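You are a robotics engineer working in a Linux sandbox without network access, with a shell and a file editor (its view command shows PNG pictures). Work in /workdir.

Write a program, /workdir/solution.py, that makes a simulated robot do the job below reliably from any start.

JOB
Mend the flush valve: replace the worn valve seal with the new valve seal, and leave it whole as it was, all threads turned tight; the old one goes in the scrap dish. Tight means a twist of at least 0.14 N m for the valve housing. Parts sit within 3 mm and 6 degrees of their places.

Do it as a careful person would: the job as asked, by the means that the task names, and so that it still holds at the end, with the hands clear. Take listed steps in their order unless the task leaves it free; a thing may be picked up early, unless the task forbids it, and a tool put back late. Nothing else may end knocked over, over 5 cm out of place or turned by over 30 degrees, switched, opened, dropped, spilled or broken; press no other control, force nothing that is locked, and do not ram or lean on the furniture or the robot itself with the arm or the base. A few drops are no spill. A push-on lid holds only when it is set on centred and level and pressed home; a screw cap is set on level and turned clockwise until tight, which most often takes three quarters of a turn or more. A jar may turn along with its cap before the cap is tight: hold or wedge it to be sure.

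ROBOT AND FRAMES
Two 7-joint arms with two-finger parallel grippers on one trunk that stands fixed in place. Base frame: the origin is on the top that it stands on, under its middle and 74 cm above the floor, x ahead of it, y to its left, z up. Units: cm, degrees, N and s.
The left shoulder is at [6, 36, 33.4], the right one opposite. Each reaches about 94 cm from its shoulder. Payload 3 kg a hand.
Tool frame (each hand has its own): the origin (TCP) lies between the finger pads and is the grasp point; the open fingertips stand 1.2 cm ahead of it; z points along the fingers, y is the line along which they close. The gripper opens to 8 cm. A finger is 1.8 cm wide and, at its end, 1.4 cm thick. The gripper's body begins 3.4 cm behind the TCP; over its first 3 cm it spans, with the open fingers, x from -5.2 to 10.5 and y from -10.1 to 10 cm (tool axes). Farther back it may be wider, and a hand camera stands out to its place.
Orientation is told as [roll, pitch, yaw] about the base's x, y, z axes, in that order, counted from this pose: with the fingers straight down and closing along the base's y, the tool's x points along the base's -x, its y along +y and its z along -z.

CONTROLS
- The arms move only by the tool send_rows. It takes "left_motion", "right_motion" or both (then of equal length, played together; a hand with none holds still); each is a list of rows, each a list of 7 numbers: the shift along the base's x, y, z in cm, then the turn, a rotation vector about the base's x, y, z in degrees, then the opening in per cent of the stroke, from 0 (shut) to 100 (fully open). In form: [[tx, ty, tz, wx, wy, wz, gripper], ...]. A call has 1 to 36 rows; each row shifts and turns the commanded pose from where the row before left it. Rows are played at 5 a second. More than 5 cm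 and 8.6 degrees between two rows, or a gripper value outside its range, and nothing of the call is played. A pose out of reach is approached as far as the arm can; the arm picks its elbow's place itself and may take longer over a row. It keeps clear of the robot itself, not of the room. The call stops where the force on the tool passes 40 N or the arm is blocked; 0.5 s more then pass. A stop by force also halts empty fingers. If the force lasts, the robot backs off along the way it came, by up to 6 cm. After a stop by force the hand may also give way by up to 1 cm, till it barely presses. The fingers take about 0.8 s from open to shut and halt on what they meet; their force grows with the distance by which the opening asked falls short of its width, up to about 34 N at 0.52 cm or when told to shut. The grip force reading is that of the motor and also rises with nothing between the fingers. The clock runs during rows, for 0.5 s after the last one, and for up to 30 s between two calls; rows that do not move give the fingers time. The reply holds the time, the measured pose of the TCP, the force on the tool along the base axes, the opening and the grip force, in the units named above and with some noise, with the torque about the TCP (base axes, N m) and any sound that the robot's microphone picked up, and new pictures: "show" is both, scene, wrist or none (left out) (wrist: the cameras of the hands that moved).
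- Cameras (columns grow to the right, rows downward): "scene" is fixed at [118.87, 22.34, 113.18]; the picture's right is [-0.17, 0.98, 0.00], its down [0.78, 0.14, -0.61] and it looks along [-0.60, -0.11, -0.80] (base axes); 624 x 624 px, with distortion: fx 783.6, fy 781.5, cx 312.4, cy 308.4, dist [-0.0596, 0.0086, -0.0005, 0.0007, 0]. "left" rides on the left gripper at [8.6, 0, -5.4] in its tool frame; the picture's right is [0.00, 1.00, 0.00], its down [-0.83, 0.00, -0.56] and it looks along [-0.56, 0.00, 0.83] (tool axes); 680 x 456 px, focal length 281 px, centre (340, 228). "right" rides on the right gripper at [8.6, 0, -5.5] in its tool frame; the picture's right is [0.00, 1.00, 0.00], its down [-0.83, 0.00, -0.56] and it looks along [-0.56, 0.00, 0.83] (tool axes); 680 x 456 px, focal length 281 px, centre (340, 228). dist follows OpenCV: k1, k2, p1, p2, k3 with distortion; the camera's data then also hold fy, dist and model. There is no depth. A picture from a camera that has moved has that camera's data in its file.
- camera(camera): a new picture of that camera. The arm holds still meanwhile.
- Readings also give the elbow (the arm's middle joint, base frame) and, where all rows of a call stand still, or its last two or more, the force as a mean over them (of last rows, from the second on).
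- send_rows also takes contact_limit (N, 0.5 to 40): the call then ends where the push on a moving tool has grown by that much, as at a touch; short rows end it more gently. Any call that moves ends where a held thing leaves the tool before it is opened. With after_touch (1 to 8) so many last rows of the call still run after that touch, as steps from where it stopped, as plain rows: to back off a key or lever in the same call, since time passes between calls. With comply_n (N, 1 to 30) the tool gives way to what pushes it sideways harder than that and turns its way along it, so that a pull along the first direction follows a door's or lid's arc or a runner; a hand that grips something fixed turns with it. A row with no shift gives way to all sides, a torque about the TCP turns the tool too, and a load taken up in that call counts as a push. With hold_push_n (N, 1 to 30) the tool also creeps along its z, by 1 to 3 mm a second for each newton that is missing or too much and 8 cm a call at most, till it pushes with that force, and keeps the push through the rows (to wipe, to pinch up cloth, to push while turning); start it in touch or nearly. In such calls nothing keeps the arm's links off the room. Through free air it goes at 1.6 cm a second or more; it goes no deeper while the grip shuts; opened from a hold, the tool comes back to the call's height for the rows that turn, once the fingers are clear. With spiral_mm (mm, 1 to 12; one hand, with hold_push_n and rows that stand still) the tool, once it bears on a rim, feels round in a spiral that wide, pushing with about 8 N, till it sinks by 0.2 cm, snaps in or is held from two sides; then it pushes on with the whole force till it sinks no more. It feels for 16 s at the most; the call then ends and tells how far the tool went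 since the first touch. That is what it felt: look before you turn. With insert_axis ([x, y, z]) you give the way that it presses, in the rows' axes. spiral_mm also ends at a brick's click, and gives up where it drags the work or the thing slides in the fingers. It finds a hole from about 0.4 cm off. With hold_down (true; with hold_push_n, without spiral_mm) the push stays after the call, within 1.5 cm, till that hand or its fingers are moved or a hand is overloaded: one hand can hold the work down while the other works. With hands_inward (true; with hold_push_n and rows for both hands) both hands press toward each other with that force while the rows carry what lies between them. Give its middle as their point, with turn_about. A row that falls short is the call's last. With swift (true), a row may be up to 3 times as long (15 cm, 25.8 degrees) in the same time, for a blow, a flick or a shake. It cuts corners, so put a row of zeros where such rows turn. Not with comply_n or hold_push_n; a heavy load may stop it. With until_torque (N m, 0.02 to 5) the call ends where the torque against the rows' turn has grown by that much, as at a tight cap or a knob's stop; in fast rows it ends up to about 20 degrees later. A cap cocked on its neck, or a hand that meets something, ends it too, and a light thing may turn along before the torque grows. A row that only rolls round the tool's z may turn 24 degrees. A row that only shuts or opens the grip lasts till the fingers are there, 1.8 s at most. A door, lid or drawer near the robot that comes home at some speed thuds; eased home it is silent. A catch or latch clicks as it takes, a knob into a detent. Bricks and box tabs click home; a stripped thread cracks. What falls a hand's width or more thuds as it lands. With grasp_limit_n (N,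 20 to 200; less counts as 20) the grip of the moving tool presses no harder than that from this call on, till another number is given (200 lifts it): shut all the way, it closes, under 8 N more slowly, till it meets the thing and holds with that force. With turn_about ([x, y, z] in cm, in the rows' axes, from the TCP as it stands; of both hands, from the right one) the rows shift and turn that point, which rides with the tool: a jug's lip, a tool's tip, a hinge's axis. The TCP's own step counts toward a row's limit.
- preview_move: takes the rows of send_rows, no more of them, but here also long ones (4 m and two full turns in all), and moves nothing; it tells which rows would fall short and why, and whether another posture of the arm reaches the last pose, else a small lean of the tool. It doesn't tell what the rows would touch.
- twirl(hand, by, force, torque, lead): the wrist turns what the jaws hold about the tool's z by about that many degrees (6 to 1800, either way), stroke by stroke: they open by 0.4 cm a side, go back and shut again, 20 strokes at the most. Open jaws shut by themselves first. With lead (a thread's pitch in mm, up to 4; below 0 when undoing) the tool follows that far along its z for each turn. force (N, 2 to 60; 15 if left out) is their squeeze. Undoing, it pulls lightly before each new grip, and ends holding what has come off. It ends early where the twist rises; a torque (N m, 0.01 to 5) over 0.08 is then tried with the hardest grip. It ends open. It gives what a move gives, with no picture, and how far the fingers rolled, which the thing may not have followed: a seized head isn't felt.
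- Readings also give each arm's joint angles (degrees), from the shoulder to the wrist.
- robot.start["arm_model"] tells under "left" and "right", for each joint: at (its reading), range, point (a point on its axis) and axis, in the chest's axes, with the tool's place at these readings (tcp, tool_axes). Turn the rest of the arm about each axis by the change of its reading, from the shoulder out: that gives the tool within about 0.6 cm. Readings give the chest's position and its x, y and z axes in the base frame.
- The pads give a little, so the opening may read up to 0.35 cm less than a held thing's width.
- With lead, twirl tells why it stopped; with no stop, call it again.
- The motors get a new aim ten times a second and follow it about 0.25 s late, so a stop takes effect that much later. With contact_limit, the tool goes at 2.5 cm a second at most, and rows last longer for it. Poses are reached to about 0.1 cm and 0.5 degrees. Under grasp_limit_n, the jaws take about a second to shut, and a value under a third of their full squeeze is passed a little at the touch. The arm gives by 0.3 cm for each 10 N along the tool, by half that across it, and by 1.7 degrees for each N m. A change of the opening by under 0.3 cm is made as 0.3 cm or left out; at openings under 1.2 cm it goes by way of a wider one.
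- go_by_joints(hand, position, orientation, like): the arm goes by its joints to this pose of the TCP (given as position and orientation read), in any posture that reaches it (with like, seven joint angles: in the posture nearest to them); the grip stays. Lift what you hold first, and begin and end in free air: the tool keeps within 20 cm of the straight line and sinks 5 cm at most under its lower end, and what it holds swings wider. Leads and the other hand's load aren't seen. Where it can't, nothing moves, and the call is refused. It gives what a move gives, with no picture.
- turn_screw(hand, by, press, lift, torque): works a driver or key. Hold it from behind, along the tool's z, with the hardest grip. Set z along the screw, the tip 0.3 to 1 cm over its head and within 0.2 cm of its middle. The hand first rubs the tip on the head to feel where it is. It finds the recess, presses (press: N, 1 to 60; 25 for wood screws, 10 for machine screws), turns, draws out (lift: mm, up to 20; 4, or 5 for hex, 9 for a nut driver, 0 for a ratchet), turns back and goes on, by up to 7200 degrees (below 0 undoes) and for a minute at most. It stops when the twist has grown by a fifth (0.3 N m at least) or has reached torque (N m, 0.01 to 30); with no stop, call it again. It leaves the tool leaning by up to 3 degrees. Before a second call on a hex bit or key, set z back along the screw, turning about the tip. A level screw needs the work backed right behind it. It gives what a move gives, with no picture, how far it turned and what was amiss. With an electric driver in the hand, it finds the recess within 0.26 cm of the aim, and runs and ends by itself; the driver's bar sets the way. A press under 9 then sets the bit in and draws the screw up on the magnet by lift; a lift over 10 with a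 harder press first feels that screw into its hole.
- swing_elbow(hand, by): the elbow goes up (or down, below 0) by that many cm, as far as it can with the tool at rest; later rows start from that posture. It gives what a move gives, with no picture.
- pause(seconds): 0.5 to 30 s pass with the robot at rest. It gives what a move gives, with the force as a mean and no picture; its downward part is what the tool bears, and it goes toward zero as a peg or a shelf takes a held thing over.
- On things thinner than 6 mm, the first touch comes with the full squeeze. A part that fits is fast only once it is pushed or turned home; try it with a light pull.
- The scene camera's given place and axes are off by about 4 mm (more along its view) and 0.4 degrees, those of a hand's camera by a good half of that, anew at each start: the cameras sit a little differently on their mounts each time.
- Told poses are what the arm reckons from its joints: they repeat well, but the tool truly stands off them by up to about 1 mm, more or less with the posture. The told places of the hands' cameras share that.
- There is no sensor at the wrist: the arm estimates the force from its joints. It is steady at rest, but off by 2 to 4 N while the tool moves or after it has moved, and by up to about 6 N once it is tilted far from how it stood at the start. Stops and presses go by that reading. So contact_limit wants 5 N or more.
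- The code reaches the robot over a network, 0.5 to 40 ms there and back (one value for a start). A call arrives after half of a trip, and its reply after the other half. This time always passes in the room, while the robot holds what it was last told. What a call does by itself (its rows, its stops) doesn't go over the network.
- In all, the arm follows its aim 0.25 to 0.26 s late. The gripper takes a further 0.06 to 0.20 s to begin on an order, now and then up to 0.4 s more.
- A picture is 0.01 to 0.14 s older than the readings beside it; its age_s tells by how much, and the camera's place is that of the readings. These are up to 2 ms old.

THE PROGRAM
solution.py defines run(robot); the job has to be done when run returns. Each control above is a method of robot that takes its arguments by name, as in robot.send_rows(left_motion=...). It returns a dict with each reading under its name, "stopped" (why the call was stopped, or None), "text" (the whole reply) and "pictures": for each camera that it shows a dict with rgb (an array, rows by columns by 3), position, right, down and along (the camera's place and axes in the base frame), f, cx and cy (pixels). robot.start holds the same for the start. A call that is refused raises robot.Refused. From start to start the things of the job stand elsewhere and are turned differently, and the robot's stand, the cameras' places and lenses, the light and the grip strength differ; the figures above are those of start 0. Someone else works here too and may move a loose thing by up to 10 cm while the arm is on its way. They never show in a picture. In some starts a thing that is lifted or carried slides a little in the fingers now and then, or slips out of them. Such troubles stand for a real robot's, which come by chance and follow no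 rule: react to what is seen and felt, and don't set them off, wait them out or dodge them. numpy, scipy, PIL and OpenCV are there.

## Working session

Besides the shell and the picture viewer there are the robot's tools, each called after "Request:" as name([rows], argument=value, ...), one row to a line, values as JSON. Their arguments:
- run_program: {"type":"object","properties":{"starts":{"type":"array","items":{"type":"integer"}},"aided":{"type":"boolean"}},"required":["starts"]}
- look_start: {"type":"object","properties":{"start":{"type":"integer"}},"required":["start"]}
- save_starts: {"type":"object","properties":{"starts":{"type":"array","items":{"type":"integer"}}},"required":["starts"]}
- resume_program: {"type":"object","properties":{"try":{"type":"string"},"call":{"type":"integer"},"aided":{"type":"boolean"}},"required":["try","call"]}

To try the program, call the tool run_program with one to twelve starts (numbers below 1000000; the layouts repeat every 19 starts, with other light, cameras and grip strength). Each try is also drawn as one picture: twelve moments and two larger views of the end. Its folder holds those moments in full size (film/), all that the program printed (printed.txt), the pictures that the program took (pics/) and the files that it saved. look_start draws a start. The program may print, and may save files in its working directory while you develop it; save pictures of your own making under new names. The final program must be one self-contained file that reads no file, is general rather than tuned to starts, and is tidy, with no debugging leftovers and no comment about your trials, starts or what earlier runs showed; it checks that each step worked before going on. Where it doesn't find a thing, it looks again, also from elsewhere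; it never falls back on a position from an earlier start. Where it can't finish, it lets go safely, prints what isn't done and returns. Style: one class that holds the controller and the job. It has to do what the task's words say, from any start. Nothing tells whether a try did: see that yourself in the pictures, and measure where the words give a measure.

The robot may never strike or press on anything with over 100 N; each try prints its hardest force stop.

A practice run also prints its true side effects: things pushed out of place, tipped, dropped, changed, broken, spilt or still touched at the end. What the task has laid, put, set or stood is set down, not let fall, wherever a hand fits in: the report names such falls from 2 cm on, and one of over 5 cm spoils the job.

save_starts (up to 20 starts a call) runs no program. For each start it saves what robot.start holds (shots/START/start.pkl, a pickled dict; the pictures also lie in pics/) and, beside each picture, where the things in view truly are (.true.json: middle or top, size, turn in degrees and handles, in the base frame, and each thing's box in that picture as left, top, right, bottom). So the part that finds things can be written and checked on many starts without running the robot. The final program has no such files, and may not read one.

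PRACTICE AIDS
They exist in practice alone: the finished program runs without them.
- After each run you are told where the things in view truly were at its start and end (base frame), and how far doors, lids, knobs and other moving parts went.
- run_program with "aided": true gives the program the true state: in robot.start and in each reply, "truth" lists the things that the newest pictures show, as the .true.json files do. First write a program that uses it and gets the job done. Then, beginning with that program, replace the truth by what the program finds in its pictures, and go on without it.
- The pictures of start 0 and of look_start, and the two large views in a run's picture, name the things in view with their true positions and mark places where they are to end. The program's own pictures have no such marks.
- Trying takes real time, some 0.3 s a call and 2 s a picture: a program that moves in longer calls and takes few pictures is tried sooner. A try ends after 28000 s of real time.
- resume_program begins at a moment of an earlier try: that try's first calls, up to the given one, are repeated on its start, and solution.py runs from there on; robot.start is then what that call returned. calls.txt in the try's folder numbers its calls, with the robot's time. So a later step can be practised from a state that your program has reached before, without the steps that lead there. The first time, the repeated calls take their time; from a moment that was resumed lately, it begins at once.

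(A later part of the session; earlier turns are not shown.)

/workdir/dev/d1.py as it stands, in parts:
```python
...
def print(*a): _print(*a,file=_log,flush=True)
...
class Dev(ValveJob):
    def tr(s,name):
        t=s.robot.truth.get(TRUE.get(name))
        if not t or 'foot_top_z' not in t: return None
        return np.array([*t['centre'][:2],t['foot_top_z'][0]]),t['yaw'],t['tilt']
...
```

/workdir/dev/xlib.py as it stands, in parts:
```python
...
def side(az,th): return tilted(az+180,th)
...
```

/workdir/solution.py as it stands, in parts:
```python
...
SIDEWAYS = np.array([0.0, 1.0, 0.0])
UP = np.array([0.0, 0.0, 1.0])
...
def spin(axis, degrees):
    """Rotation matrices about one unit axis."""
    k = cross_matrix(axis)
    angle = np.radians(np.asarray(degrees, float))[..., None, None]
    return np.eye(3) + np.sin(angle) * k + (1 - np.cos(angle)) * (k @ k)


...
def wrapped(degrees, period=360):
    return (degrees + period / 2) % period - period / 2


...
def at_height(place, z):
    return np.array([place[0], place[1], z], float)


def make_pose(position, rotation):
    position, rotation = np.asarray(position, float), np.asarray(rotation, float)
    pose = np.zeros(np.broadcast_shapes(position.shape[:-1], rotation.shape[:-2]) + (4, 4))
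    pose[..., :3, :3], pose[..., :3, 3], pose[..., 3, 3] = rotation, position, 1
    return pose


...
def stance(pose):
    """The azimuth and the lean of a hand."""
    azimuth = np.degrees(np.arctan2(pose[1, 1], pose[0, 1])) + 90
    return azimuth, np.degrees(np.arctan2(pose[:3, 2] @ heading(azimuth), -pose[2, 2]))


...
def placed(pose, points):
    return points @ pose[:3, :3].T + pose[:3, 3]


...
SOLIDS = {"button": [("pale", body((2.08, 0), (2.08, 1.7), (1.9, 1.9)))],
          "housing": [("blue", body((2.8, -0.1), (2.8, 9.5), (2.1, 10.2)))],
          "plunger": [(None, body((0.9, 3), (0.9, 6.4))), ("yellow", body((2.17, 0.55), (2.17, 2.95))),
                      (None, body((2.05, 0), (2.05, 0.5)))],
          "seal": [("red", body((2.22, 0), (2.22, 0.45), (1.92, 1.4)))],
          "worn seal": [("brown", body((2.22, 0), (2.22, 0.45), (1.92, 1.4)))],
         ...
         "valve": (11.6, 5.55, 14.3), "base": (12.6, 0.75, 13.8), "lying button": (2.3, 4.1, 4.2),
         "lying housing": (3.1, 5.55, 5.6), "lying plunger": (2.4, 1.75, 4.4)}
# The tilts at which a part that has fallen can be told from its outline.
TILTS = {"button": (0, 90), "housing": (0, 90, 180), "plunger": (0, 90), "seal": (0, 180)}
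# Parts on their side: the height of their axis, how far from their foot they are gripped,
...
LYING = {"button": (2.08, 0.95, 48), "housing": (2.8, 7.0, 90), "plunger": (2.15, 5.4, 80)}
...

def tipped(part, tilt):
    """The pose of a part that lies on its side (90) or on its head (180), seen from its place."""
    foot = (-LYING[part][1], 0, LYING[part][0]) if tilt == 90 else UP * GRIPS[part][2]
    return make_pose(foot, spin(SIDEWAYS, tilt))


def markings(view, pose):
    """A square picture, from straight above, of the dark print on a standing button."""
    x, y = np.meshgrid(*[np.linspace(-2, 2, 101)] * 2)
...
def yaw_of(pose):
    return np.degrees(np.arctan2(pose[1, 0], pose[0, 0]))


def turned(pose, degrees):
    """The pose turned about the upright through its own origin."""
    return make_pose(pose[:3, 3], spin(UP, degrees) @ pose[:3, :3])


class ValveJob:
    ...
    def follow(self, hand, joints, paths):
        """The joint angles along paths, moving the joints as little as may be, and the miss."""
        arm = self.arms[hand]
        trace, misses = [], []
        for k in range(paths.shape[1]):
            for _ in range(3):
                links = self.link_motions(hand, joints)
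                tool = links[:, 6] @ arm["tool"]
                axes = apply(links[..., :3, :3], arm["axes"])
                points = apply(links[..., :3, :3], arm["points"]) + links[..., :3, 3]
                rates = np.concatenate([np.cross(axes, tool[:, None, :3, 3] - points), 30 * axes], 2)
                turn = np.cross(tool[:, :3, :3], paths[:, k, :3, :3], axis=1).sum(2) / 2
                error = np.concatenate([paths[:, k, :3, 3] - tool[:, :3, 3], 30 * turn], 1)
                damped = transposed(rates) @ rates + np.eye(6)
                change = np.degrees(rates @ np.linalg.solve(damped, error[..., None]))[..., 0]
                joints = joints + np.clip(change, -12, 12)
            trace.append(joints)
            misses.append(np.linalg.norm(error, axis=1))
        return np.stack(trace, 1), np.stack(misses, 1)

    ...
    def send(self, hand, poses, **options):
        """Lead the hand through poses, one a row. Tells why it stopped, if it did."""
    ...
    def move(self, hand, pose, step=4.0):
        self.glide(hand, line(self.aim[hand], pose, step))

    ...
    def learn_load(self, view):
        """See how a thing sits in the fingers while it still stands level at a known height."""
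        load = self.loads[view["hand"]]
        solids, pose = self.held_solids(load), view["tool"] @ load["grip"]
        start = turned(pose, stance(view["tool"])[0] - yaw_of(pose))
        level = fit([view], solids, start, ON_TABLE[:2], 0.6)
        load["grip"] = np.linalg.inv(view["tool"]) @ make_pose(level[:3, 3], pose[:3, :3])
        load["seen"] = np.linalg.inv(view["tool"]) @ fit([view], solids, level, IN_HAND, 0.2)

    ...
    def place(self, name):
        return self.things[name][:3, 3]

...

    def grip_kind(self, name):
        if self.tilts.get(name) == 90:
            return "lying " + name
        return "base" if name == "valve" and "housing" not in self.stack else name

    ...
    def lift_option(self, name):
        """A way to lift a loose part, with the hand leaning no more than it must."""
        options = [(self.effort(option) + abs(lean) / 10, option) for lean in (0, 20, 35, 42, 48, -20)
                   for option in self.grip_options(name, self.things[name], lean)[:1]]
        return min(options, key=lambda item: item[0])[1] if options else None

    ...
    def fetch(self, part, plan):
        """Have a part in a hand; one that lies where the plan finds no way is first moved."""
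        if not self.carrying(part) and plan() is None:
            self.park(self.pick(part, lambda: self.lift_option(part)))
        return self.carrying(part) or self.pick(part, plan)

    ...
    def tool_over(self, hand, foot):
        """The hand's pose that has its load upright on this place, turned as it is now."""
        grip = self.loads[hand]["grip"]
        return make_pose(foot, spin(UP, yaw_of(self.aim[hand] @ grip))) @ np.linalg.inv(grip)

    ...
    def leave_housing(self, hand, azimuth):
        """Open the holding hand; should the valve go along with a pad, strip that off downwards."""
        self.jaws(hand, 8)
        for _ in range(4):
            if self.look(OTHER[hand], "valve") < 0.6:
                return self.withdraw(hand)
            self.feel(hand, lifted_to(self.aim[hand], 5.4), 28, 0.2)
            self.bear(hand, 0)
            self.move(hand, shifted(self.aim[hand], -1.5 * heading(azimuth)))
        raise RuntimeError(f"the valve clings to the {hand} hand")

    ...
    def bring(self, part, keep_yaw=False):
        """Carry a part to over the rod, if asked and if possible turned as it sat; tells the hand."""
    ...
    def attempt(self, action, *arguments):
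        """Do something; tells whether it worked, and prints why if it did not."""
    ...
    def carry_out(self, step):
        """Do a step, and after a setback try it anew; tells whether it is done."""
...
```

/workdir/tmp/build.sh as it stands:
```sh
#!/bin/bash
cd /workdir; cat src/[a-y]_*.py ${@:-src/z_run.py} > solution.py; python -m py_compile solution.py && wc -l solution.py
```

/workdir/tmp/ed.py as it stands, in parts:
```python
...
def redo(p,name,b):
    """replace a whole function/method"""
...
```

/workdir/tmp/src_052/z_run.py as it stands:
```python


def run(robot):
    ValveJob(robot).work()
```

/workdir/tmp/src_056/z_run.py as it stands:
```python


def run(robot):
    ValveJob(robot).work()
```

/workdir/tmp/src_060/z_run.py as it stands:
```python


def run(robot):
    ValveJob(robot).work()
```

View /workdir/runs/063_start111/film.png

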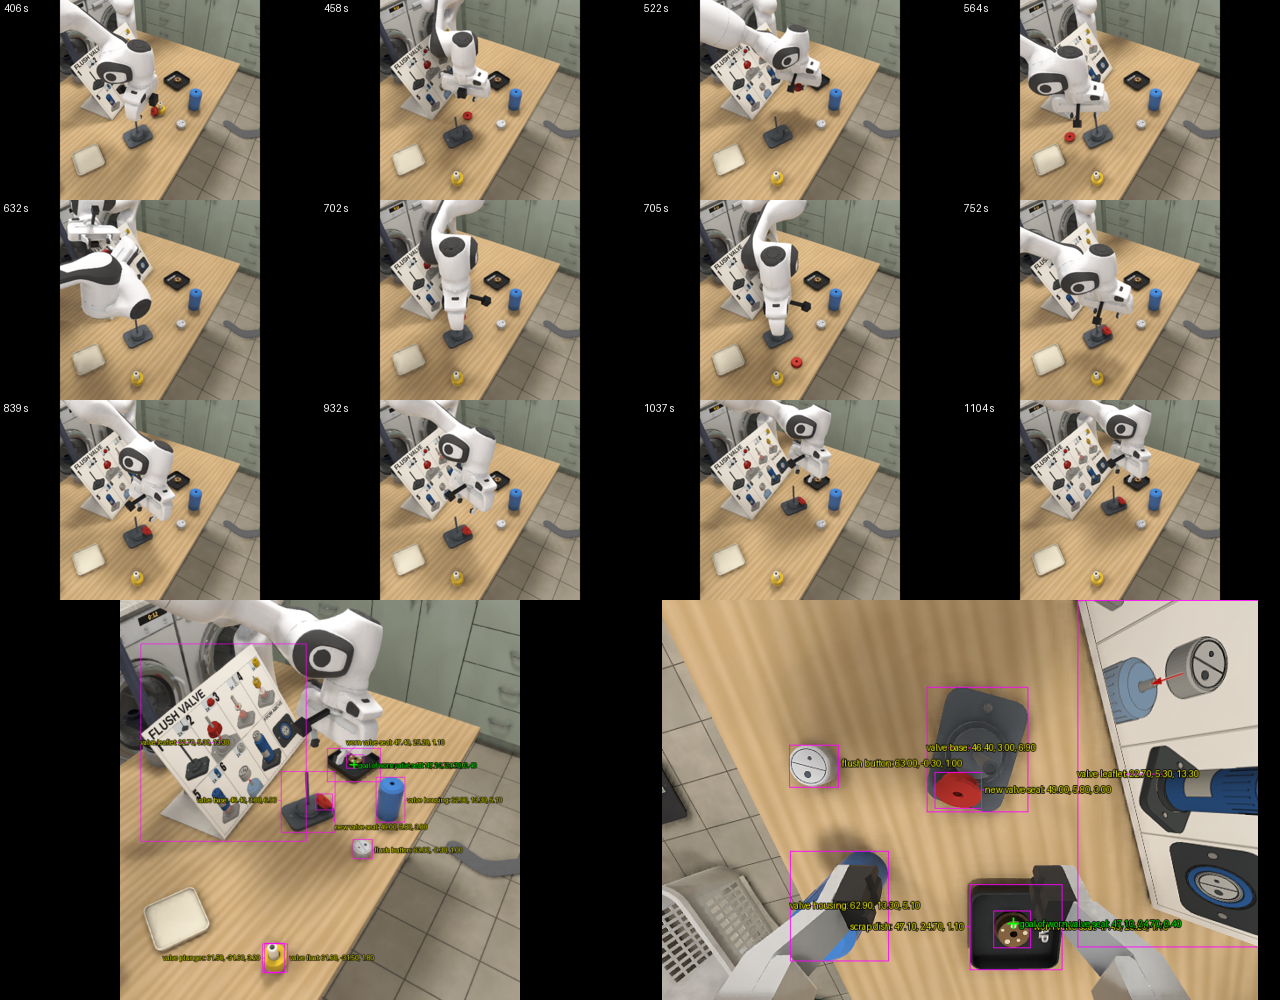

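```bash
cd /workdir && ls runs/060_start113 runs/060_start113/film; cat runs/060_start113/printed.txt | head -20; ls runs/060_start113/pics | tail -12; cat src/a_view.py
```

```text
runs/060_start113:
calls.txt
film
film.png
pics
printed.txt
solution.py

runs/060_start113/film:
00_0s.png
01_29s.png
02_54s.png
03_86s.png
04_110s.png
05_144s.png
06_170s.png
07_213s.png
08_250s.png
09_312s.png
10_367s.png
11_446s.png
Setback: the left hand has lost the seal
Setback: no hand gets to work at the seal
Setback: no hand gets to work at the seal
Setback: no hand gets to work at the seal
Not done: put the new seal on; push the seal home with the plunger; set the housing on; turn the housing tight; press the button on; stand the valve back in its place; take the hands clear.
288_left.json
288_left.png
296_left.json
296_left.png
299_left.json
299_left.png
302_left.json
302_left.png
307_left.json
307_left.png
314_left.json
314_left.png


def project(view, points):
    """Pixel columns and rows of points; those behind the camera fall far outside."""
    local = (points - view["camera"][:3, 3]) @ view["camera"][:3, :3]
    depth = local[..., 2:]
    pixels = view["f"] * local[..., :2] / np.maximum(depth, 0.5) + view["centre"]
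    return np.where(depth > 0.5, pixels, -1e4)


def lookup(image, pixels, outside=0.0):
    flat = pixels.reshape(-1, 2).T[::-1]
    return ndimage.map_coordinates(image, flat, order=1, cval=outside).reshape(pixels.shape[:-1])


def tints(rgb):
    """Log red/green, green/blue and brightness, counted from those of the table's wood."""
    logs = np.log(cv2.GaussianBlur(rgb.astype(np.float32), (0, 0), 0.7) + 6)
    tint = logs @ np.array([[1, 0, 0.5], [-1, 1, 0.3], [0, -1, 0.2]], np.float32)
    sample = tint[::2, ::2].reshape(-1, 3)
    counts, reds, yellows = np.histogram2d(sample[:, 0], sample[:, 1], 40, [(0, 0.4), (0.1, 0.5)])
    counts = ndimage.gaussian_filter(counts, 1.5) * np.exp(15 * yellows[:-1])
    red, yellow = np.unravel_index(counts.argmax(), counts.shape)
    wood = np.abs(sample[:, :2] - (reds[red], yellows[yellow])).max(1) < 0.05
    return tint - np.median(sample[wood] if wood.any() else sample, axis=0)


def likeness(view, colour):
    """How like the colour each pixel is, from 0 to 1; "plain" is all but thin dark lines."""
    if colour not in view and colour == "plain":
        lines = cv2.morphologyEx(view["tint"][..., 2], cv2.MORPH_BLACKHAT, np.ones((9, 9), np.uint8))
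        view[colour] = 1 - np.minimum(lines / 0.35, 1)
    elif colour not in view:
        middle, spread = np.array(COLOURS[colour], np.float32)
        view[colour] = 1 / (1 + (((np.maximum(view["tint"], -1.3) - middle) / spread) ** 2).sum(2) ** 2)
    return view[colour]


def placed(pose, points):
    return points @ pose[:3, :3].T + pose[:3, 3]


def body(*rings, stretch=(0.0, 0.0)):
    """The corners of a round body from its rings (radius, height), stretched to a rounded box."""
    around = heading(np.arange(5.0, 360.0, 10.0))
    return np.concatenate([radius * around + np.sign(around) * (*stretch, 0) + z * UP for radius, z in rings])


def box(xs, ys, zs):
    return np.array(list(itertools.product(xs, ys, zs)))


def finger_solids(width):
    """The pads and the fingers behind them, in the tool frame."""
    pad = box((-0.95, 0.95), (0, 0.86), (-0.45, 0.95))
    link = np.vstack([box((-0.95, 0.95), (0.86, 1.3), (-0.45, 0.95)), box((-1.1, 1.1), (1.5, 2.5), (-3.4, -2))])
    return [(corners + SIDEWAYS * width / 2) * (1, side, 1) for corners in (pad, link) for side in (1, -1)]


def cover(mask, view, points):
    pixels = project(view, points)
    if pixels.min() > -1e4:
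        cv2.fillConvexPoly(mask, cv2.convexHull(np.round(pixels).astype(np.int32)), 1)


def outlines(view, solids, pose):
    """For each coloured solid: the points of its outline that are in sight, and their ways out.

    Solids come top first, so that each may hide those that follow.
    """
    hidden = view["hidden"].copy()
    for colour, corners in solids:
        pixels = project(view, placed(pose, corners))
        if colour and pixels.min() > -1e4:
            order = cv2.convexHull(pixels.astype(np.float32), returnPoints=False)[:, 0]
            order = np.append(order, order[0])
            sides = np.diff(pixels[order], axis=0)
            lengths = np.linalg.norm(sides, axis=1) + 1e-9
            along = np.append(0, np.cumsum(lengths))
            side, part = np.divmod(np.interp((np.arange(OUTLINE_POINTS) + 0.5) / OUTLINE_POINTS,
                                             along / along[-1], np.arange(len(along))), 1)
            side, part = side.astype(int), part[:, None]
            points = (1 - part) * corners[order[side]] + part * corners[order[side + 1]]
            normals = sides[side, ::-1] * (1, -1) / lengths[side, None]
            spots = project(view, placed(pose, points))[:, None] + normals[:, None] * [[-3], [0], [3]]
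            seen = lookup(hidden, spots, 1).max(1) == 0
            yield colour, points[seen], normals[seen]
        cover(hidden, view, placed(pose, corners))


def small_motion(change):
    """A shift and a turn; a unit of turn moves what is 5 cm from the axis by 1 cm."""
    return make_pose(change[..., :3], Rotation.from_rotvec(change[..., 3:] / 5).as_matrix())


def fit(views, solids, pose, freedoms, reach=1.5):
    """Draw a model onto its outline in the pictures, moving it only in the ways given."""
    nudges = small_motion(0.01 * np.asarray(freedoms, float))
    steps = np.linspace(-2, 2, 21)
    middles = (steps[1:] + steps[:-1]) / 2
    for span in np.append(np.geomspace(reach, 0.1, 7), [0.1] * 3):
        system, pull = np.eye(len(nudges)) * 0.3, np.zeros(len(nudges))
        for view in views:
            scale = view["f"] / np.linalg.norm(pose[:3, 3] - view["camera"][:3, 3])
            radius = max(span * scale, 1.6)
            for colour, points, normals in outlines(view, solids, pose):
                pixels = project(view, placed(pose, points))
                across = pixels[:, None] + radius * steps[:, None] * normals[:, None]
                drops = np.maximum(-np.diff(lookup(likeness(view, colour), across, np.nan)), 0)
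                drops = np.nan_to_num(drops) * np.exp(-middles ** 2 / 2)
                weights = drops.sum(1)
                offsets = radius * (drops @ middles) / (weights + 1e-6)
                rates = np.array([((project(view, placed(pose @ nudge, points)) - pixels) * normals).sum(1)
                                  for nudge in nudges]) / 0.01
                system += (rates * weights ** 2 / radius ** 2) @ rates.T
                pull += (rates * weights ** 2 / radius ** 2) @ offsets
        pose = pose @ small_motion(np.linalg.solve(system, pull) @ freedoms)
    return pose


def match(view, solids, pose):
    """How clearly the outline of each colour shows where the model has it, from 0 to 1."""
    contrasts = {colour: [] for colour, _ in solids if colour}
    for colour, points, normals in outlines(view, solids, pose):
        pixels, image = project(view, placed(pose, points)), likeness(view, colour)
        contrasts[colour].extend(lookup(image, pixels - 3 * normals) - lookup(image, pixels + 3 * normals))
    return {colour: np.sum(values) / max(len(values), OUTLINE_POINTS / 3) for colour, values in contrasts.items()}


def clearness(views, solids, pose):
    return np.mean([list(match(view, solids, pose).values()) for view in views])


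def search(views, solids, guess, radius):
    """The pose in which a model on the table best shows within a radius of a guess, and how well."""
    offsets = np.arange(-radius, radius + 0.1, 0.8)
    grid = guess[:3, 3] + box(offsets, offsets, (0,))
    shares = np.zeros((len(views), len(grid)))
    coloured = [(colour, corners) for colour, corners in solids if colour]
    for (share, view), (colour, corners) in itertools.product(zip(shares, views), coloured):
        middle = (corners.min(0) + corners.max(0)) / 2
        inner = middle + (corners[::7] - middle) * (0.5, 0.5, 0.7)
        image = likeness(view, colour) * (view["hidden"] == 0)
        share += lookup(image, project(view, grid[:, None] + inner)).mean(1) / len(coloured)
    scores = np.sort(shares, 0)[-2:].mean(0).reshape(len(offsets), -1)
    scores = ndimage.gaussian_filter(scores, 1.2) - 0.8 * ndimage.gaussian_filter(scores, 8)
    peaks = np.flatnonzero((scores == ndimage.maximum_filter(scores, 5)) & (scores > 0.5 * scores.max()))
    angular = any(np.ptp(np.hypot(*corners[:36, :2].T)) > 0.1 for _, corners in solids)
    freedoms, middle = ON_TABLE[:2 + angular], at_height(middle, 0)
    turns = spin(UP, np.arange(8 if np.linalg.norm(middle) > 0.3 else 1 + 3 * angular) * 45)
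    turns = make_pose(middle - turns @ middle, turns)
    seeds = [(views[-2:], guess)]
    for peak in peaks[np.argsort(-scores.ravel()[peaks])][:5]:
        best = [views[i] for i in np.argsort(-shares[:, peak])[:2]]
        seeds += [(best, shifted(turn, grid[peak])) for turn in turns]
    for _ in range(1 + 2 * (len(turns) == 8)):  # the ends of a thing on its side are hard to tell apart
        fits = [(best, fit(best, solids, pose, freedoms)) for best, pose in seeds]
        best, pose = max(fits, key=lambda found: clearness(found[0], solids, found[1]))
        seeds = [(best, pose @ turn) for turn in turns]
    pose = fit(best, solids, pose, freedoms, 0.7)
    return pose, clearness(best, solids, pose)
```

View /workdir/runs/060_start113/film.png

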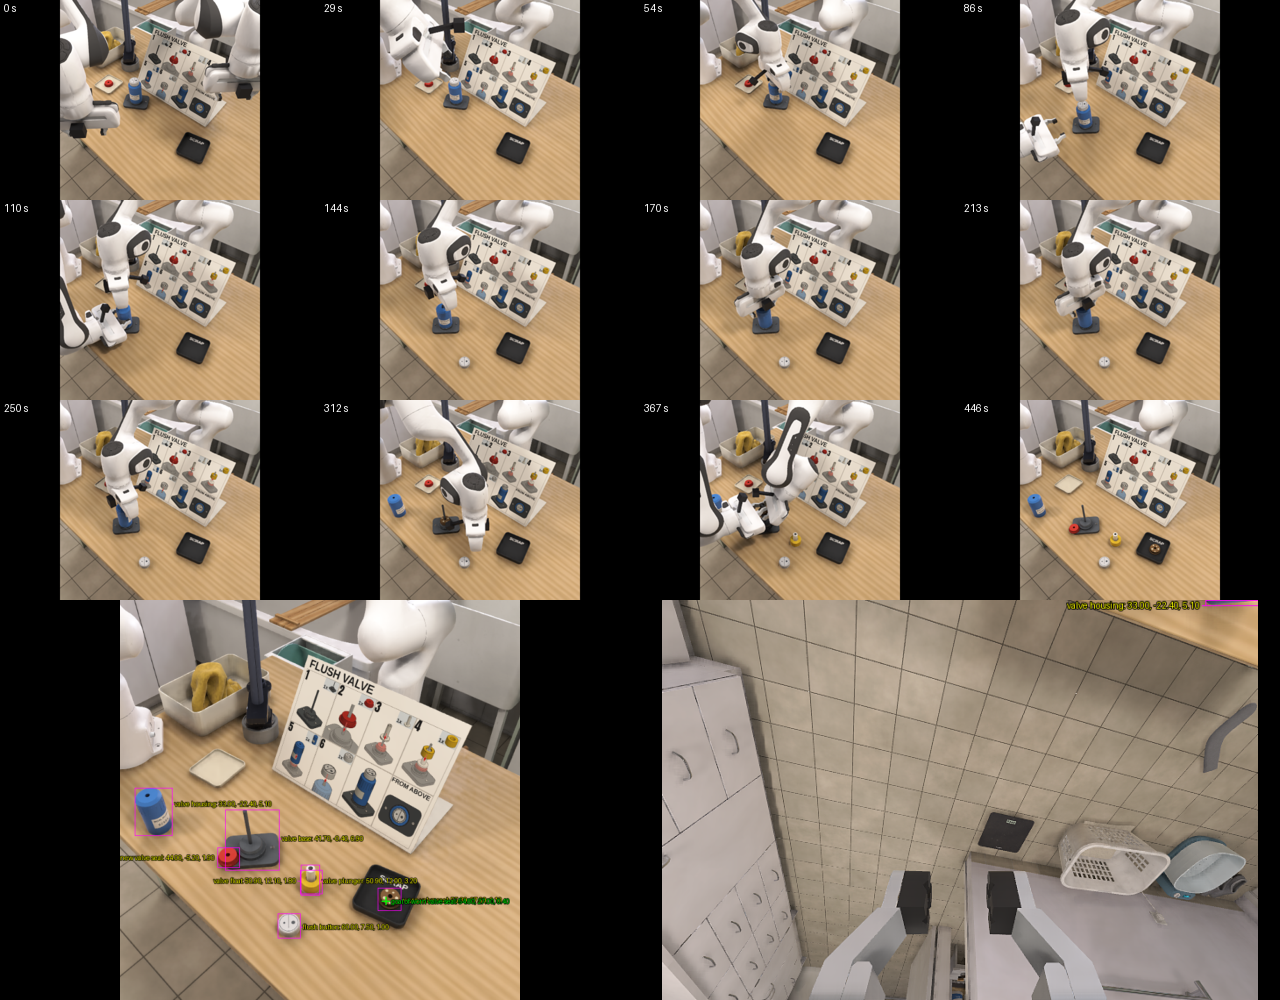

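```bash
cd /workdir && grep -n "tilts" src/*.py | cut -c1-170; ls runs/063_start111/state*; grep -n "STEP" runs/063_start111/log.txt; grep -v '^   \.' runs/063_start111/log.txt | cut -c1-150 | head -120 | grep -v "spot#.* seal 23"; head -3 runs/063_start111/calls.txt; wc -l runs/063_start111/calls.txt
```

```text
src/a_xmodels.py:37:# The tilts at which a part that has fallen can be told from its outline.
src/b_init.py:23:        self.tilts = {}  # how far those are tipped that have fallen over
src/e_see.py:59:        if name in self.tilts:
src/e_see.py:60:            pose = tipped(name, self.tilts[name])
src/e_see.py:88:        if name in self.things and self.tilts.get(name) != 90:  # a round outline does not tell the turn
src/e_see.py:97:            self.tilts = {part: old for part, old in {**self.tilts, name: tilt}.items() if old}
src/e_see.py:151:        if part == "button" and part not in self.tilts:
src/e_see.py:154:                self.tilts[part] = 180
src/e_see.py:178:        if load["name"] == "button" and "button" not in self.tilts:
src/f_plan.py:21:        if self.tilts.get(name) == 90:
src/f_plan.py:28:        turns = (0, 180) if self.tilts.get(name) == 90 else AZIMUTHS
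src/g_hand.py:52:        upright = -1 if name in self.tilts else 0.93 if name == "valve" else 0.7  # the least cosine of its tilt
src/g_hand.py:163:        if self.tilts[part] == 90:
src/g_hand.py:167:            del self.tilts[part]
src/g_hand.py:171:            del self.tilts[part]
src/i_run.py:51:                if part not in self.tilts:
src/i_run.py:53:            if not self.tilts:
src/i_run.py:55:            self.set_right(first(self.tilts))
runs/063_start111/state_6_r261.pkl
runs/063_start111/state_6_r362.pkl
runs/063_start111/state_6_r455.pkl
runs/063_start111/state_6_r491.pkl
runs/063_start111/state_6_r507.pkl
runs/063_start111/state_6_r525.pkl
runs/063_start111/state_6_r543.pkl
runs/063_start111/state_6_r561.pkl
runs/063_start111/state_6_r580.pkl
runs/063_start111/state_6_r599.pkl
runs/063_start111/state_6_r629.pkl
runs/063_start111/state_6_r652.pkl
runs/063_start111/state_6_r669.pkl
runs/063_start111/state_6_r686.pkl
runs/063_start111/state_6_r703.pkl
82:STEP get
101:STEP dropped (-4.2, 1) [-10.8    5.43   0.  ] 180
184:STEP get
203:STEP dropped (0, -4.5) [  0.85 -14.83   0.  ] 0
223:STEP get
242:STEP dropped (3.8, -2.5) [ 3.69 -1.03  0.9 ] 137
resume (np.float64(0.0), '/workdir/runs/062_start111/state_6_r261.pkl')
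  spot#268 plunger 2 [50.94  1.84  0.  ] 60.0 err [0.04 0.24 0.  ] yaw 55.0 tilt 0
  spot#271 plunger 2 [50.96  1.83  0.  ] 60.0 err [0.06 0.23 0.  ] yaw 55.0 tilt 0
  learn#276 plunger [50.95  1.85  0.  ] up [ 0. -0.] err [0.05 0.15 0.  ] yaw 60 55.0 tilt 0
  check#280 plunger [ 61.33 -31.51  11.97] up [0.   0.01] err [ 10.43 -33.21  11.97] yaw 30 55.0 tilt 0
  spot#286 plunger 2 [ 61.61 -31.45   0.  ] 30.5 err [ 10.71 -33.15   0.  ] yaw 55.0 tilt 0
  spot#294 seal 2 [47.43 -3.97  0.  ] 0.0 err [-1.87 -2.87  0.6 ] yaw 96.0 tilt 64
  spot#297 seal 3 [47.57 -4.35  0.  ] 0.0 err [-1.73 -3.25  0.6 ] yaw 96.0 tilt 64
  spot#297 seal 3 [47.47 -3.97  0.  ] 0.0 err [-1.83 -2.87  0.6 ] yaw 96.0 tilt 64
  spot#297 seal 3 [47.47 -3.97  0.  ] 0.0 err [-1.83 -2.87  0.6 ] yaw 96.0 tilt 64
  POSTURE left [ 20.2  16.7  24.5 120.9 -10.3  44.4 -23.7] -> [ -2.  31.  46. 120. -33.  43.  -9.]
  -> [ -0.5  30.   45.1 120.4 -31.6  41.9  -9.9] True
  spot#303 seal 2 [47.42 -3.97  0.  ] 0.0 err [-1.88 -2.87  0.6 ] yaw 96.0 tilt 64
  spot#306 seal 2 [47.43 -3.96  0.  ] 0.0 err [-1.87 -2.86  0.6 ] yaw 96.0 tilt 64
  learn#311 seal [47.45 -3.95  0.  ] up [-0. -0.] err [-0.05  0.15  0.  ] yaw 0 -140.0 tilt 180
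  check#326 seal [48.04  4.46 11.98] up [-0.    0.01] err [ 0.04 -0.24  0.08] yaw -60 -111.0 tilt 2
  spot#332 seal 2 [47.95  4.82  0.  ] -60.2 err [0.05 0.02 0.  ] yaw -111.0 tilt 0
  spot#338 seal 2 [48.11  4.59  0.  ] -60.2 err [ 0.21 -0.21  0.  ] yaw -111.0 tilt 0
  spot#341 seal 3 [48.01  4.81  0.  ] -60.2 err [0.11 0.01 0.  ] yaw -111.0 tilt 0
  spot#341 seal 3 [48.17  4.51  0.  ] -60.2 err [ 0.27 -0.29  0.  ] yaw -111.0 tilt 0
  spot#341 seal 3 [48.01  4.81  0.  ] -60.2 err [0.11 0.01 0.  ] yaw -111.0 tilt 0
STEP get
  spot#345 seal 2 [47.99  4.85  0.  ] -60.2 err [0.09 0.05 0.  ] yaw -111.0 tilt 0
  spot#348 seal 2 [47.97  4.8   0.  ] -60.2 err [0.07 0.   0.  ] yaw -111.0 tilt 0
  learn#353 seal [48.02  4.81  0.  ] up [-0. -0.] err [0.02 0.01 0.  ] yaw -60 -111.0 tilt 0
  check#357 seal [ 50.08 -15.38  17.98] up [0.01 0.  ] err [ 0.08  0.02 -0.02] yaw -58 -108.0 tilt 0
  spot#357 valve 2 [ 50.07 -15.39   0.  ] 62.7 err [-0.03  0.11  0.  ] yaw 63.0 tilt 0
Setback: the right hand has lost the seal
STEP dropped (-4.2, 1) [-10.8    5.43   0.  ] 180
  POSTURE right [-89.    4.9 123.1 119.7 -25.   90.7 -34. ] -> [ 97. -35. -86. 157. -58.  42.  47.]
  -> [ 93.2 -23.5 -81.  159.  -45.6  33.4  38.4] True
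  POSTURE right [ 93.2 -23.5 -81.  159.  -45.6  33.4  38.4] -> [ 97. -35. -86. 157. -58.  42.  47.]
  -> [ 93.5 -23.6 -81.1 158.9 -45.2  33.9  38.2] True
  POSTURE right [ 93.5 -23.6 -81.1 158.9 -45.2  33.9  38.2] -> [ 97. -35. -86. 157. -58.  42.  47.]
  -> [ 93.3 -23.4 -81.1 159.1 -45.5  33.2  38.3] True
  POSTURE right [ 93.3 -23.4 -81.1 159.1 -45.5  33.2  38.3] -> [ 97. -37. -87. 157. -60.  44.  63.]
  -> [ 96.9 -33.8 -85.9 157.3 -57.   41.4  60.7] True
  spot#382 seal 2 [ 40.21 -22.41   0.  ] 0.0 err [-0.09  0.09  0.  ] yaw -60.0 tilt 180
  spot#385 seal 3 [ 40.57 -22.45   0.  ] 0.0 err [0.27 0.05 0.  ] yaw -60.0 tilt 180
  spot#385 seal 3 [ 40.2  -22.44   0.  ] 0.0 err [-0.1   0.06  0.  ] yaw -60.0 tilt 180
  spot#385 seal 3 [ 40.2  -22.44   0.  ] 0.0 err [-0.1   0.06  0.  ] yaw -60.0 tilt 180
  spot#389 seal 2 [ 40.22 -22.42   0.  ] 0.0 err [-0.08  0.08  0.  ] yaw -60.0 tilt 180
  spot#392 seal 2 [ 40.21 -22.44   0.  ] 0.0 err [-0.09  0.06  0.  ] yaw -60.0 tilt 180
  learn#397 seal [ 40.2  -22.43  -0.  ] up [ 0. -0.] err [-0.1   0.07 -0.  ] yaw 0 -61.0 tilt 180
  POSTURE right [120.2 -72.  -94.3 110.9  13.6 100.9  34.8] -> [ -31.  -40.  -19.  134.  -12.   84. -105.]
  -> [ -30.8  -40.   -19.5  134.3  -12.6   84.2 -104.5] True
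  check#419 seal [47.99  4.49 12.09] up [-0.  0.] err [-0.11 -0.11  0.09] yaw -30 -159.0 tilt 2
  spot#425 seal 2 [48.23  4.79  0.  ] -29.7 err [0.03 0.09 0.  ] yaw -157.0 tilt 0
  spot#431 seal 2 [48.38  5.03  0.  ] -29.7 err [0.18 0.33 0.  ] yaw -157.0 tilt 0
  spot#434 seal 3 [48.26  4.85  0.  ] -29.7 err [0.06 0.15 0.  ] yaw -157.0 tilt 0
  spot#434 seal 3 [48.44  5.15  0.  ] -29.7 err [0.24 0.45 0.  ] yaw -157.0 tilt 0
  spot#434 seal 3 [48.26  4.85  0.  ] -29.7 err [0.06 0.15 0.  ] yaw -157.0 tilt 0
STEP get
  spot#438 seal 2 [48.2   4.79  0.  ] -29.7 err [0.   0.09 0.  ] yaw -157.0 tilt 0
  spot#441 seal 2 [48.27  4.87  0.  ] -29.7 err [0.07 0.17 0.  ] yaw -157.0 tilt 0
  learn#446 seal [48.35  4.86  0.  ] up [0. 0.] err [0.15 0.16 0.  ] yaw -30 -155.0 tilt 0
  check#450 seal [ 49.86 -15.64  17.21] up [-0.01  0.01] err [ 0.16 -0.04  0.01] yaw -57 177.0 tilt 3
  spot#450 valve 2 [ 50.14 -15.53   0.  ] 62.6 err [ 0.04 -0.03  0.  ] yaw 63.0 tilt 0
Setback: the left hand has lost the seal
STEP dropped (0, -4.5) [  0.85 -14.83   0.  ] 0
  POSTURE right [ -30.7  -40.   -19.6  134.3  -12.6   84.2 -104.4] -> [-44.  47.  63. 114. -53.  54. -73.]
  -> [-42.3  44.6  60.9 114.5 -50.6  52.8 -73.9] True
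  spot#467 seal 2 [ 63.83 -21.83   0.  ] 0.0 err [ 0.13 -0.23  0.  ] yaw -110.0 tilt 0
  spot#470 seal 3 [ 63.75 -21.57   0.  ] 0.0 err [0.05 0.03 0.  ] yaw -110.0 tilt 0
  spot#470 seal 3 [ 63.92 -21.87   0.  ] 0.0 err [ 0.22 -0.27  0.  ] yaw -110.0 tilt 0
  spot#470 seal 3 [ 63.75 -21.57   0.  ] 0.0 err [0.05 0.03 0.  ] yaw -110.0 tilt 0
STEP get
  spot#474 seal 2 [ 63.7  -21.58   0.  ] 0.0 err [0.   0.02 0.  ] yaw -110.0 tilt 0
  spot#477 seal 2 [ 63.75 -21.58   0.  ] 0.0 err [0.05 0.02 0.  ] yaw -110.0 tilt 0
  learn#482 seal [ 63.76 -21.51   0.  ] up [0. 0.] err [ 0.06  0.09 -0.1 ] yaw 0 -110.0 tilt 0
  check#486 seal [ 50.12 -15.53  17.98] up [-0.01  0.01] err [ 0.02  0.07 -0.02] yaw -12 -122.0 tilt 0
  spot#486 valve 2 [ 50.09 -15.41   0.  ] 62.7 err [-0.01  0.09  0.  ] yaw 63.0 tilt 0
Setback: the right hand has lost the seal
STEP dropped (3.8, -2.5) [ 3.69 -1.03  0.9 ] 137
  spot#498 seal 2 [ 53.01 -11.97   1.1 ] 0.0 err [0.31 0.63 0.2 ] yaw -26.0 tilt 137
  spot#501 seal 3 NOT FOUND (array([ 52.7, -12.6,   0.9]), -26.0, 137)
  spot#501 seal 3 NOT FOUND (array([ 52.7, -12.6,   0.9]), -26.0, 137)
  spot#501 seal 3 NOT FOUND (array([ 52.7, -12.6,   0.9]), -26.0, 137)
  spot#507 seal 2 NOT FOUND (array([ 52.7, -12.6,   0.9]), -26.0, 137)
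  spot#507 seal 14 NOT FOUND (array([ 52.7, -12.6,   0.9]), -26.0, 137)
Setback: the seal is not where it was
  spot#516 seal 2 [ 52.94 -12.07   1.1 ] 0.0 err [0.24 0.53 0.2 ] yaw -26.0 tilt 137
  spot#519 seal 3 NOT FOUND (array([ 52.7, -12.6,   0.9]), -26.0, 137)
  spot#519 seal 3 NOT FOUND (array([ 52.7, -12.6,   0.9]), -26.0, 137)
  spot#519 seal 3 NOT FOUND (array([ 52.7, -12.6,   0.9]), -26.0, 137)
  spot#525 seal 2 NOT FOUND (array([ 52.7, -12.6,   0.9]), -26.0, 137)
  spot#525 seal 14 NOT FOUND (array([ 52.7, -12.6,   0.9]), -26.0, 137)
Setback: the seal is not where it was
  spot#534 seal 2 [ 52.96 -12.07   1.1 ] 0.0 err [0.26 0.53 0.2 ] yaw -26.0 tilt 137
  spot#537 seal 3 NOT FOUND (array([ 52.7, -12.6,   0.9]), -26.0, 137)
  spot#537 seal 3 NOT FOUND (array([ 52.7, -12.6,   0.9]), -26.0, 137)
  spot#537 seal 3 NOT FOUND (array([ 52.7, -12.6,   0.9]), -26.0, 137)
  spot#543 seal 2 NOT FOUND (array([ 52.7, -12.6,   0.9]), -26.0, 137)
1 1.8 s send_rows
2 3.3 s send_rows
3 8.5 s send_rows
714 runs/063_start111/calls.txt
```

```bash
cd /workdir && python3 - <<'E'
import sys; sys.path.insert(0,'tmp'); from ed import *
rep('a_xmodels','''"lying housing": (3.1, 5.55, 5.6), "lying plunger": (2.4, 1.75, 4.4)}''',
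 '''"lying housing": (3.1, 5.55, 5.6), "lying plunger": (2.4, 1.75, 4.4), "lying seal": (2.3, 4.1, 3.9)}''')
rep('a_xmodels','"seal": (0, 180)}','"seal": (0, 45, 135, 180)}')
redo('a_xmodels','tipped','''
def tipped(part, tilt):
    """The pose of a part that leans, lies on its side (90) or on its head (180), seen from its place."""
    turn = spin(SIDEWAYS, tilt)
    if tilt == 90:
        return make_pose((-LYING[part][1], 0, LYING[part][0]), turn)
    return make_pose(-UP * min((corners @ turn[2]).min() for _, corners in SOLIDS[part]), turn)
''')
rep('e_see','self.tilts.get(name) != 90:  # a round','not self.askew(name):  # a round')
rep('e_see','start = turned(pose, stance(view["tool"])[0] - yaw_of(pose))','start = turned(pose, wrapped(stance(view["tool"])[0] - yaw_of(pose), 180))')
rep('f_plan','''    def grip_kind(self, name):
        if self.tilts.get(name) == 90:''','''    def askew(self, name):
        """Whether a part leans or lies on its side."""
        return self.tilts.get(name, 0) % 180 != 0

    def grip_kind(self, name):
        if self.askew(name):''')
rep('f_plan','(0, 180) if self.tilts.get(name) == 90 else','(0, 180) if self.askew(name) else')
rep('g_hand','''            del self.tilts[part]
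        else:
            giver =''','''            del self.tilts[part]
        elif self.askew(part):  # on the bare table it will settle flat
            hand = self.fetch(part, lambda: self.lift_option(part))
            self.loads[hand]["seen"] = None
            del self.tilts[part]
        else:
            giver =''')
rep('i_run','''        for _ in range(3):
            while self.lost:''','''        for _ in range(4):
            while self.lost:''')
E
cat > dev/p5.py <<'E'
def main(j):
    j.step=6
    _print('recover',any(j.attempt(j.recover) for _ in range(3)),j.tilts,j.things.get('seal',np.eye(4))[:3,3],j.tr('seal'))
    for off in ((4.6,-2.6),(-3.6,1.0),(3.3,2.2)):
        box_={}
        def get(): box_['h']=j.bring('seal')
        print('STEP get'); ok=j.carry_out(get)
        V=np.linalg.inv(j.things['valve'])
        _print('brought',ok,j.reading['clock'])
        if not ok: return
        h=box_['h']; p=(j.things['valve']@[*off,15.2,1])[:3]
        j.move(h,j.tool_over(h,at_height(p,18)),1); j.move(h,j.tool_over(h,p),1)
        j.opening[h]=100; j.send(h,j.aim[h][None].repeat(6,0)); j.attempt(j.lose,h,'seal')
        j.robot.camera(camera='scene'); j.robot.camera(camera=h); t=j.tr('seal'); _print('dropped',off,(V@[*t[0],1])[:3],t[2]); print('STEP dropped',off,(V@[*t[0],1])[:3],t[2])
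        _print('recover',any(j.attempt(j.recover) for _ in range(3)),j.tilts,j.things.get('seal',np.eye(4))[:3,3],j.tr('seal'))
    _print('fit',j.carry_out(j.fit_seal),j.tr('seal'),j.tr('valve'))
E
tmp/build.sh; python3 - <<'E'
from solution import *
for p,t in (("seal",45),("seal",135),("seal",180),("housing",180),("button",180)):
    P=tipped(p,t); c=placed(P,SOLIDS[p][0][1]); print(p,t,P[:3,3].round(2),((c.min(0)+c.max(0))/2).round(2),c[:,2].max().round(2))
E
awk 'length>120' src/*.py; sed -n '484,494p' runs/063_start111/calls.txt; grep -n -B3 -A6 "STEP dropped (3.8" runs/063_start111/log.txt | cut -c1-150;  tmp/build.sh dev/d1.py dev/p5.py
```

```text
1962 solution.py
seal 45 [0.   0.   1.56] [0.39 0.   1.95] 3.91
seal 135 [0.   0.   2.34] [0.39 0.   1.95] 3.91
seal 180 [0.  0.  1.4] [0.  0.  0.7] 1.4
housing 180 [ 0.   0.  10.2] [0.   0.   5.15] 10.3
button 180 [0.  0.  1.9] [0.   0.   0.95] 1.9
484 746.8 s send_rows
485 746.9 s preview_move
486 746.9 s camera
487 748.7 s send_rows
488 750.0 s send_rows
489 752.2 s send_rows
490 752.2 s camera
491 752.3 s camera
492 753.4 s send_rows
493 755.9 s send_rows
494 755.9 s preview_move
239-   .488 750s r 4  p[53.99, -13.26, 16.65] o[0.0, -0.6, 107.6] f[0.6, 0.3, 1.6] tz0.05 w3.61 
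240-   .489 752s r 6  p[53.99, -13.26, 16.65] o[0.0, -0.6, 107.6] f[0.6, 0.3, 1.8] tz0.05 w8.01 heard: thud
241-Setback: the right hand has lost the seal
242:STEP dropped (3.8, -2.5) [ 3.69 -1.03  0.9 ] 137
243-   .492 753s r 3  p[53.94, -13.24, 19.04] o[0.0, -0.6, 107.6] f[0.2, -2.1, -1.4] tz-0.12 w8.01 
244-   .493 756s r 9  p[54.09, -13.19, 33.96] o[0.4, 33.9, 135.2] f[-0.9, -0.5, 0.1] tz-0.09 w8.01 
245-  spot#495 seal 23 [ 52.71 -12.24   1.1 ] 0.0 err [0.01 0.36 0.2 ] yaw -26.0 tilt 137
246-  spot#495 seal 23 [ 52.81 -12.26   1.1 ] 0.0 err [0.11 0.34 0.2 ] yaw -26.0 tilt 137
247-  spot#495 seal 23 [ 52.71 -12.24   1.1 ] 0.0 err [0.01 0.36 0.2 ] yaw -26.0 tilt 137
248-   .496 760s r 14  p[52.73, -12.12, 14.53] o[-0.3, 20.3, 74.8] f[-1.5, -1.7, 1.6] tz-0.01 w8.01 
2051 solution.py
```

Request:
resume_program(try="063_start111", call=491, aided=true)

```text
start 111: the program ran to its end; ended at 1002 s after 182 calls; force stops 3, the hardest at 60 N; side effects: none; picture: runs/064_start111/film.png
truly, at the start (base frame, cm): valve base middle [49.8, -15.3, 6.9], turned 46.0 degrees; new valve seal middle [39.6, -35.1, 1.1], turned 62.0 degrees; valve housing middle [49.8, -15.3, 7.3], turned 46.0 degrees; flush button middle [49.8, -15.3, 13.4], turned 46.0 degrees; scrap dish top [46.8, 24.8, 0.4], turned -105.0 degrees; scrap dish middle [46.8, 24.8, 1.1], turned 75.0 degrees; spares tray middle [39.6, -35.1, 0.6], turned 62.0 degrees
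truly, at the end (base frame, cm): 
recover True {} [ 47.81 -19.71   0.  ] (array([ 47.8, -19.7,   0. ]), -25.0, 0)
brought True 821.9
dropped (4.6, -2.6) [ 4.65 -2.57  1.2 ] 0
recover True {} [49.1   4.78  1.1 ] (array([49.1,  4.7,  1.2]), 12.0, 0)
brought True 856.0
dropped (-3.6, 1.0) [-10.26   1.58   0.  ] 180
recover True {} [ 52.66 -19.8    0.  ] (array([ 52.6, -20. ,   0. ]), -56.0, 0)
brought True 972.9
dropped (3.3, 2.2) [ 3.2   2.16 15.1 ] 0
recover False {'seal': 180} [38.48  2.23  0.  ] (array([44.3,  3.2, 15.1]), -23.0, 0)
fit False (array([44.3,  3.2, 15.1]), -23.0, 0) (array([46.6,  0. ,  0. ]), 91.0, 0)
```

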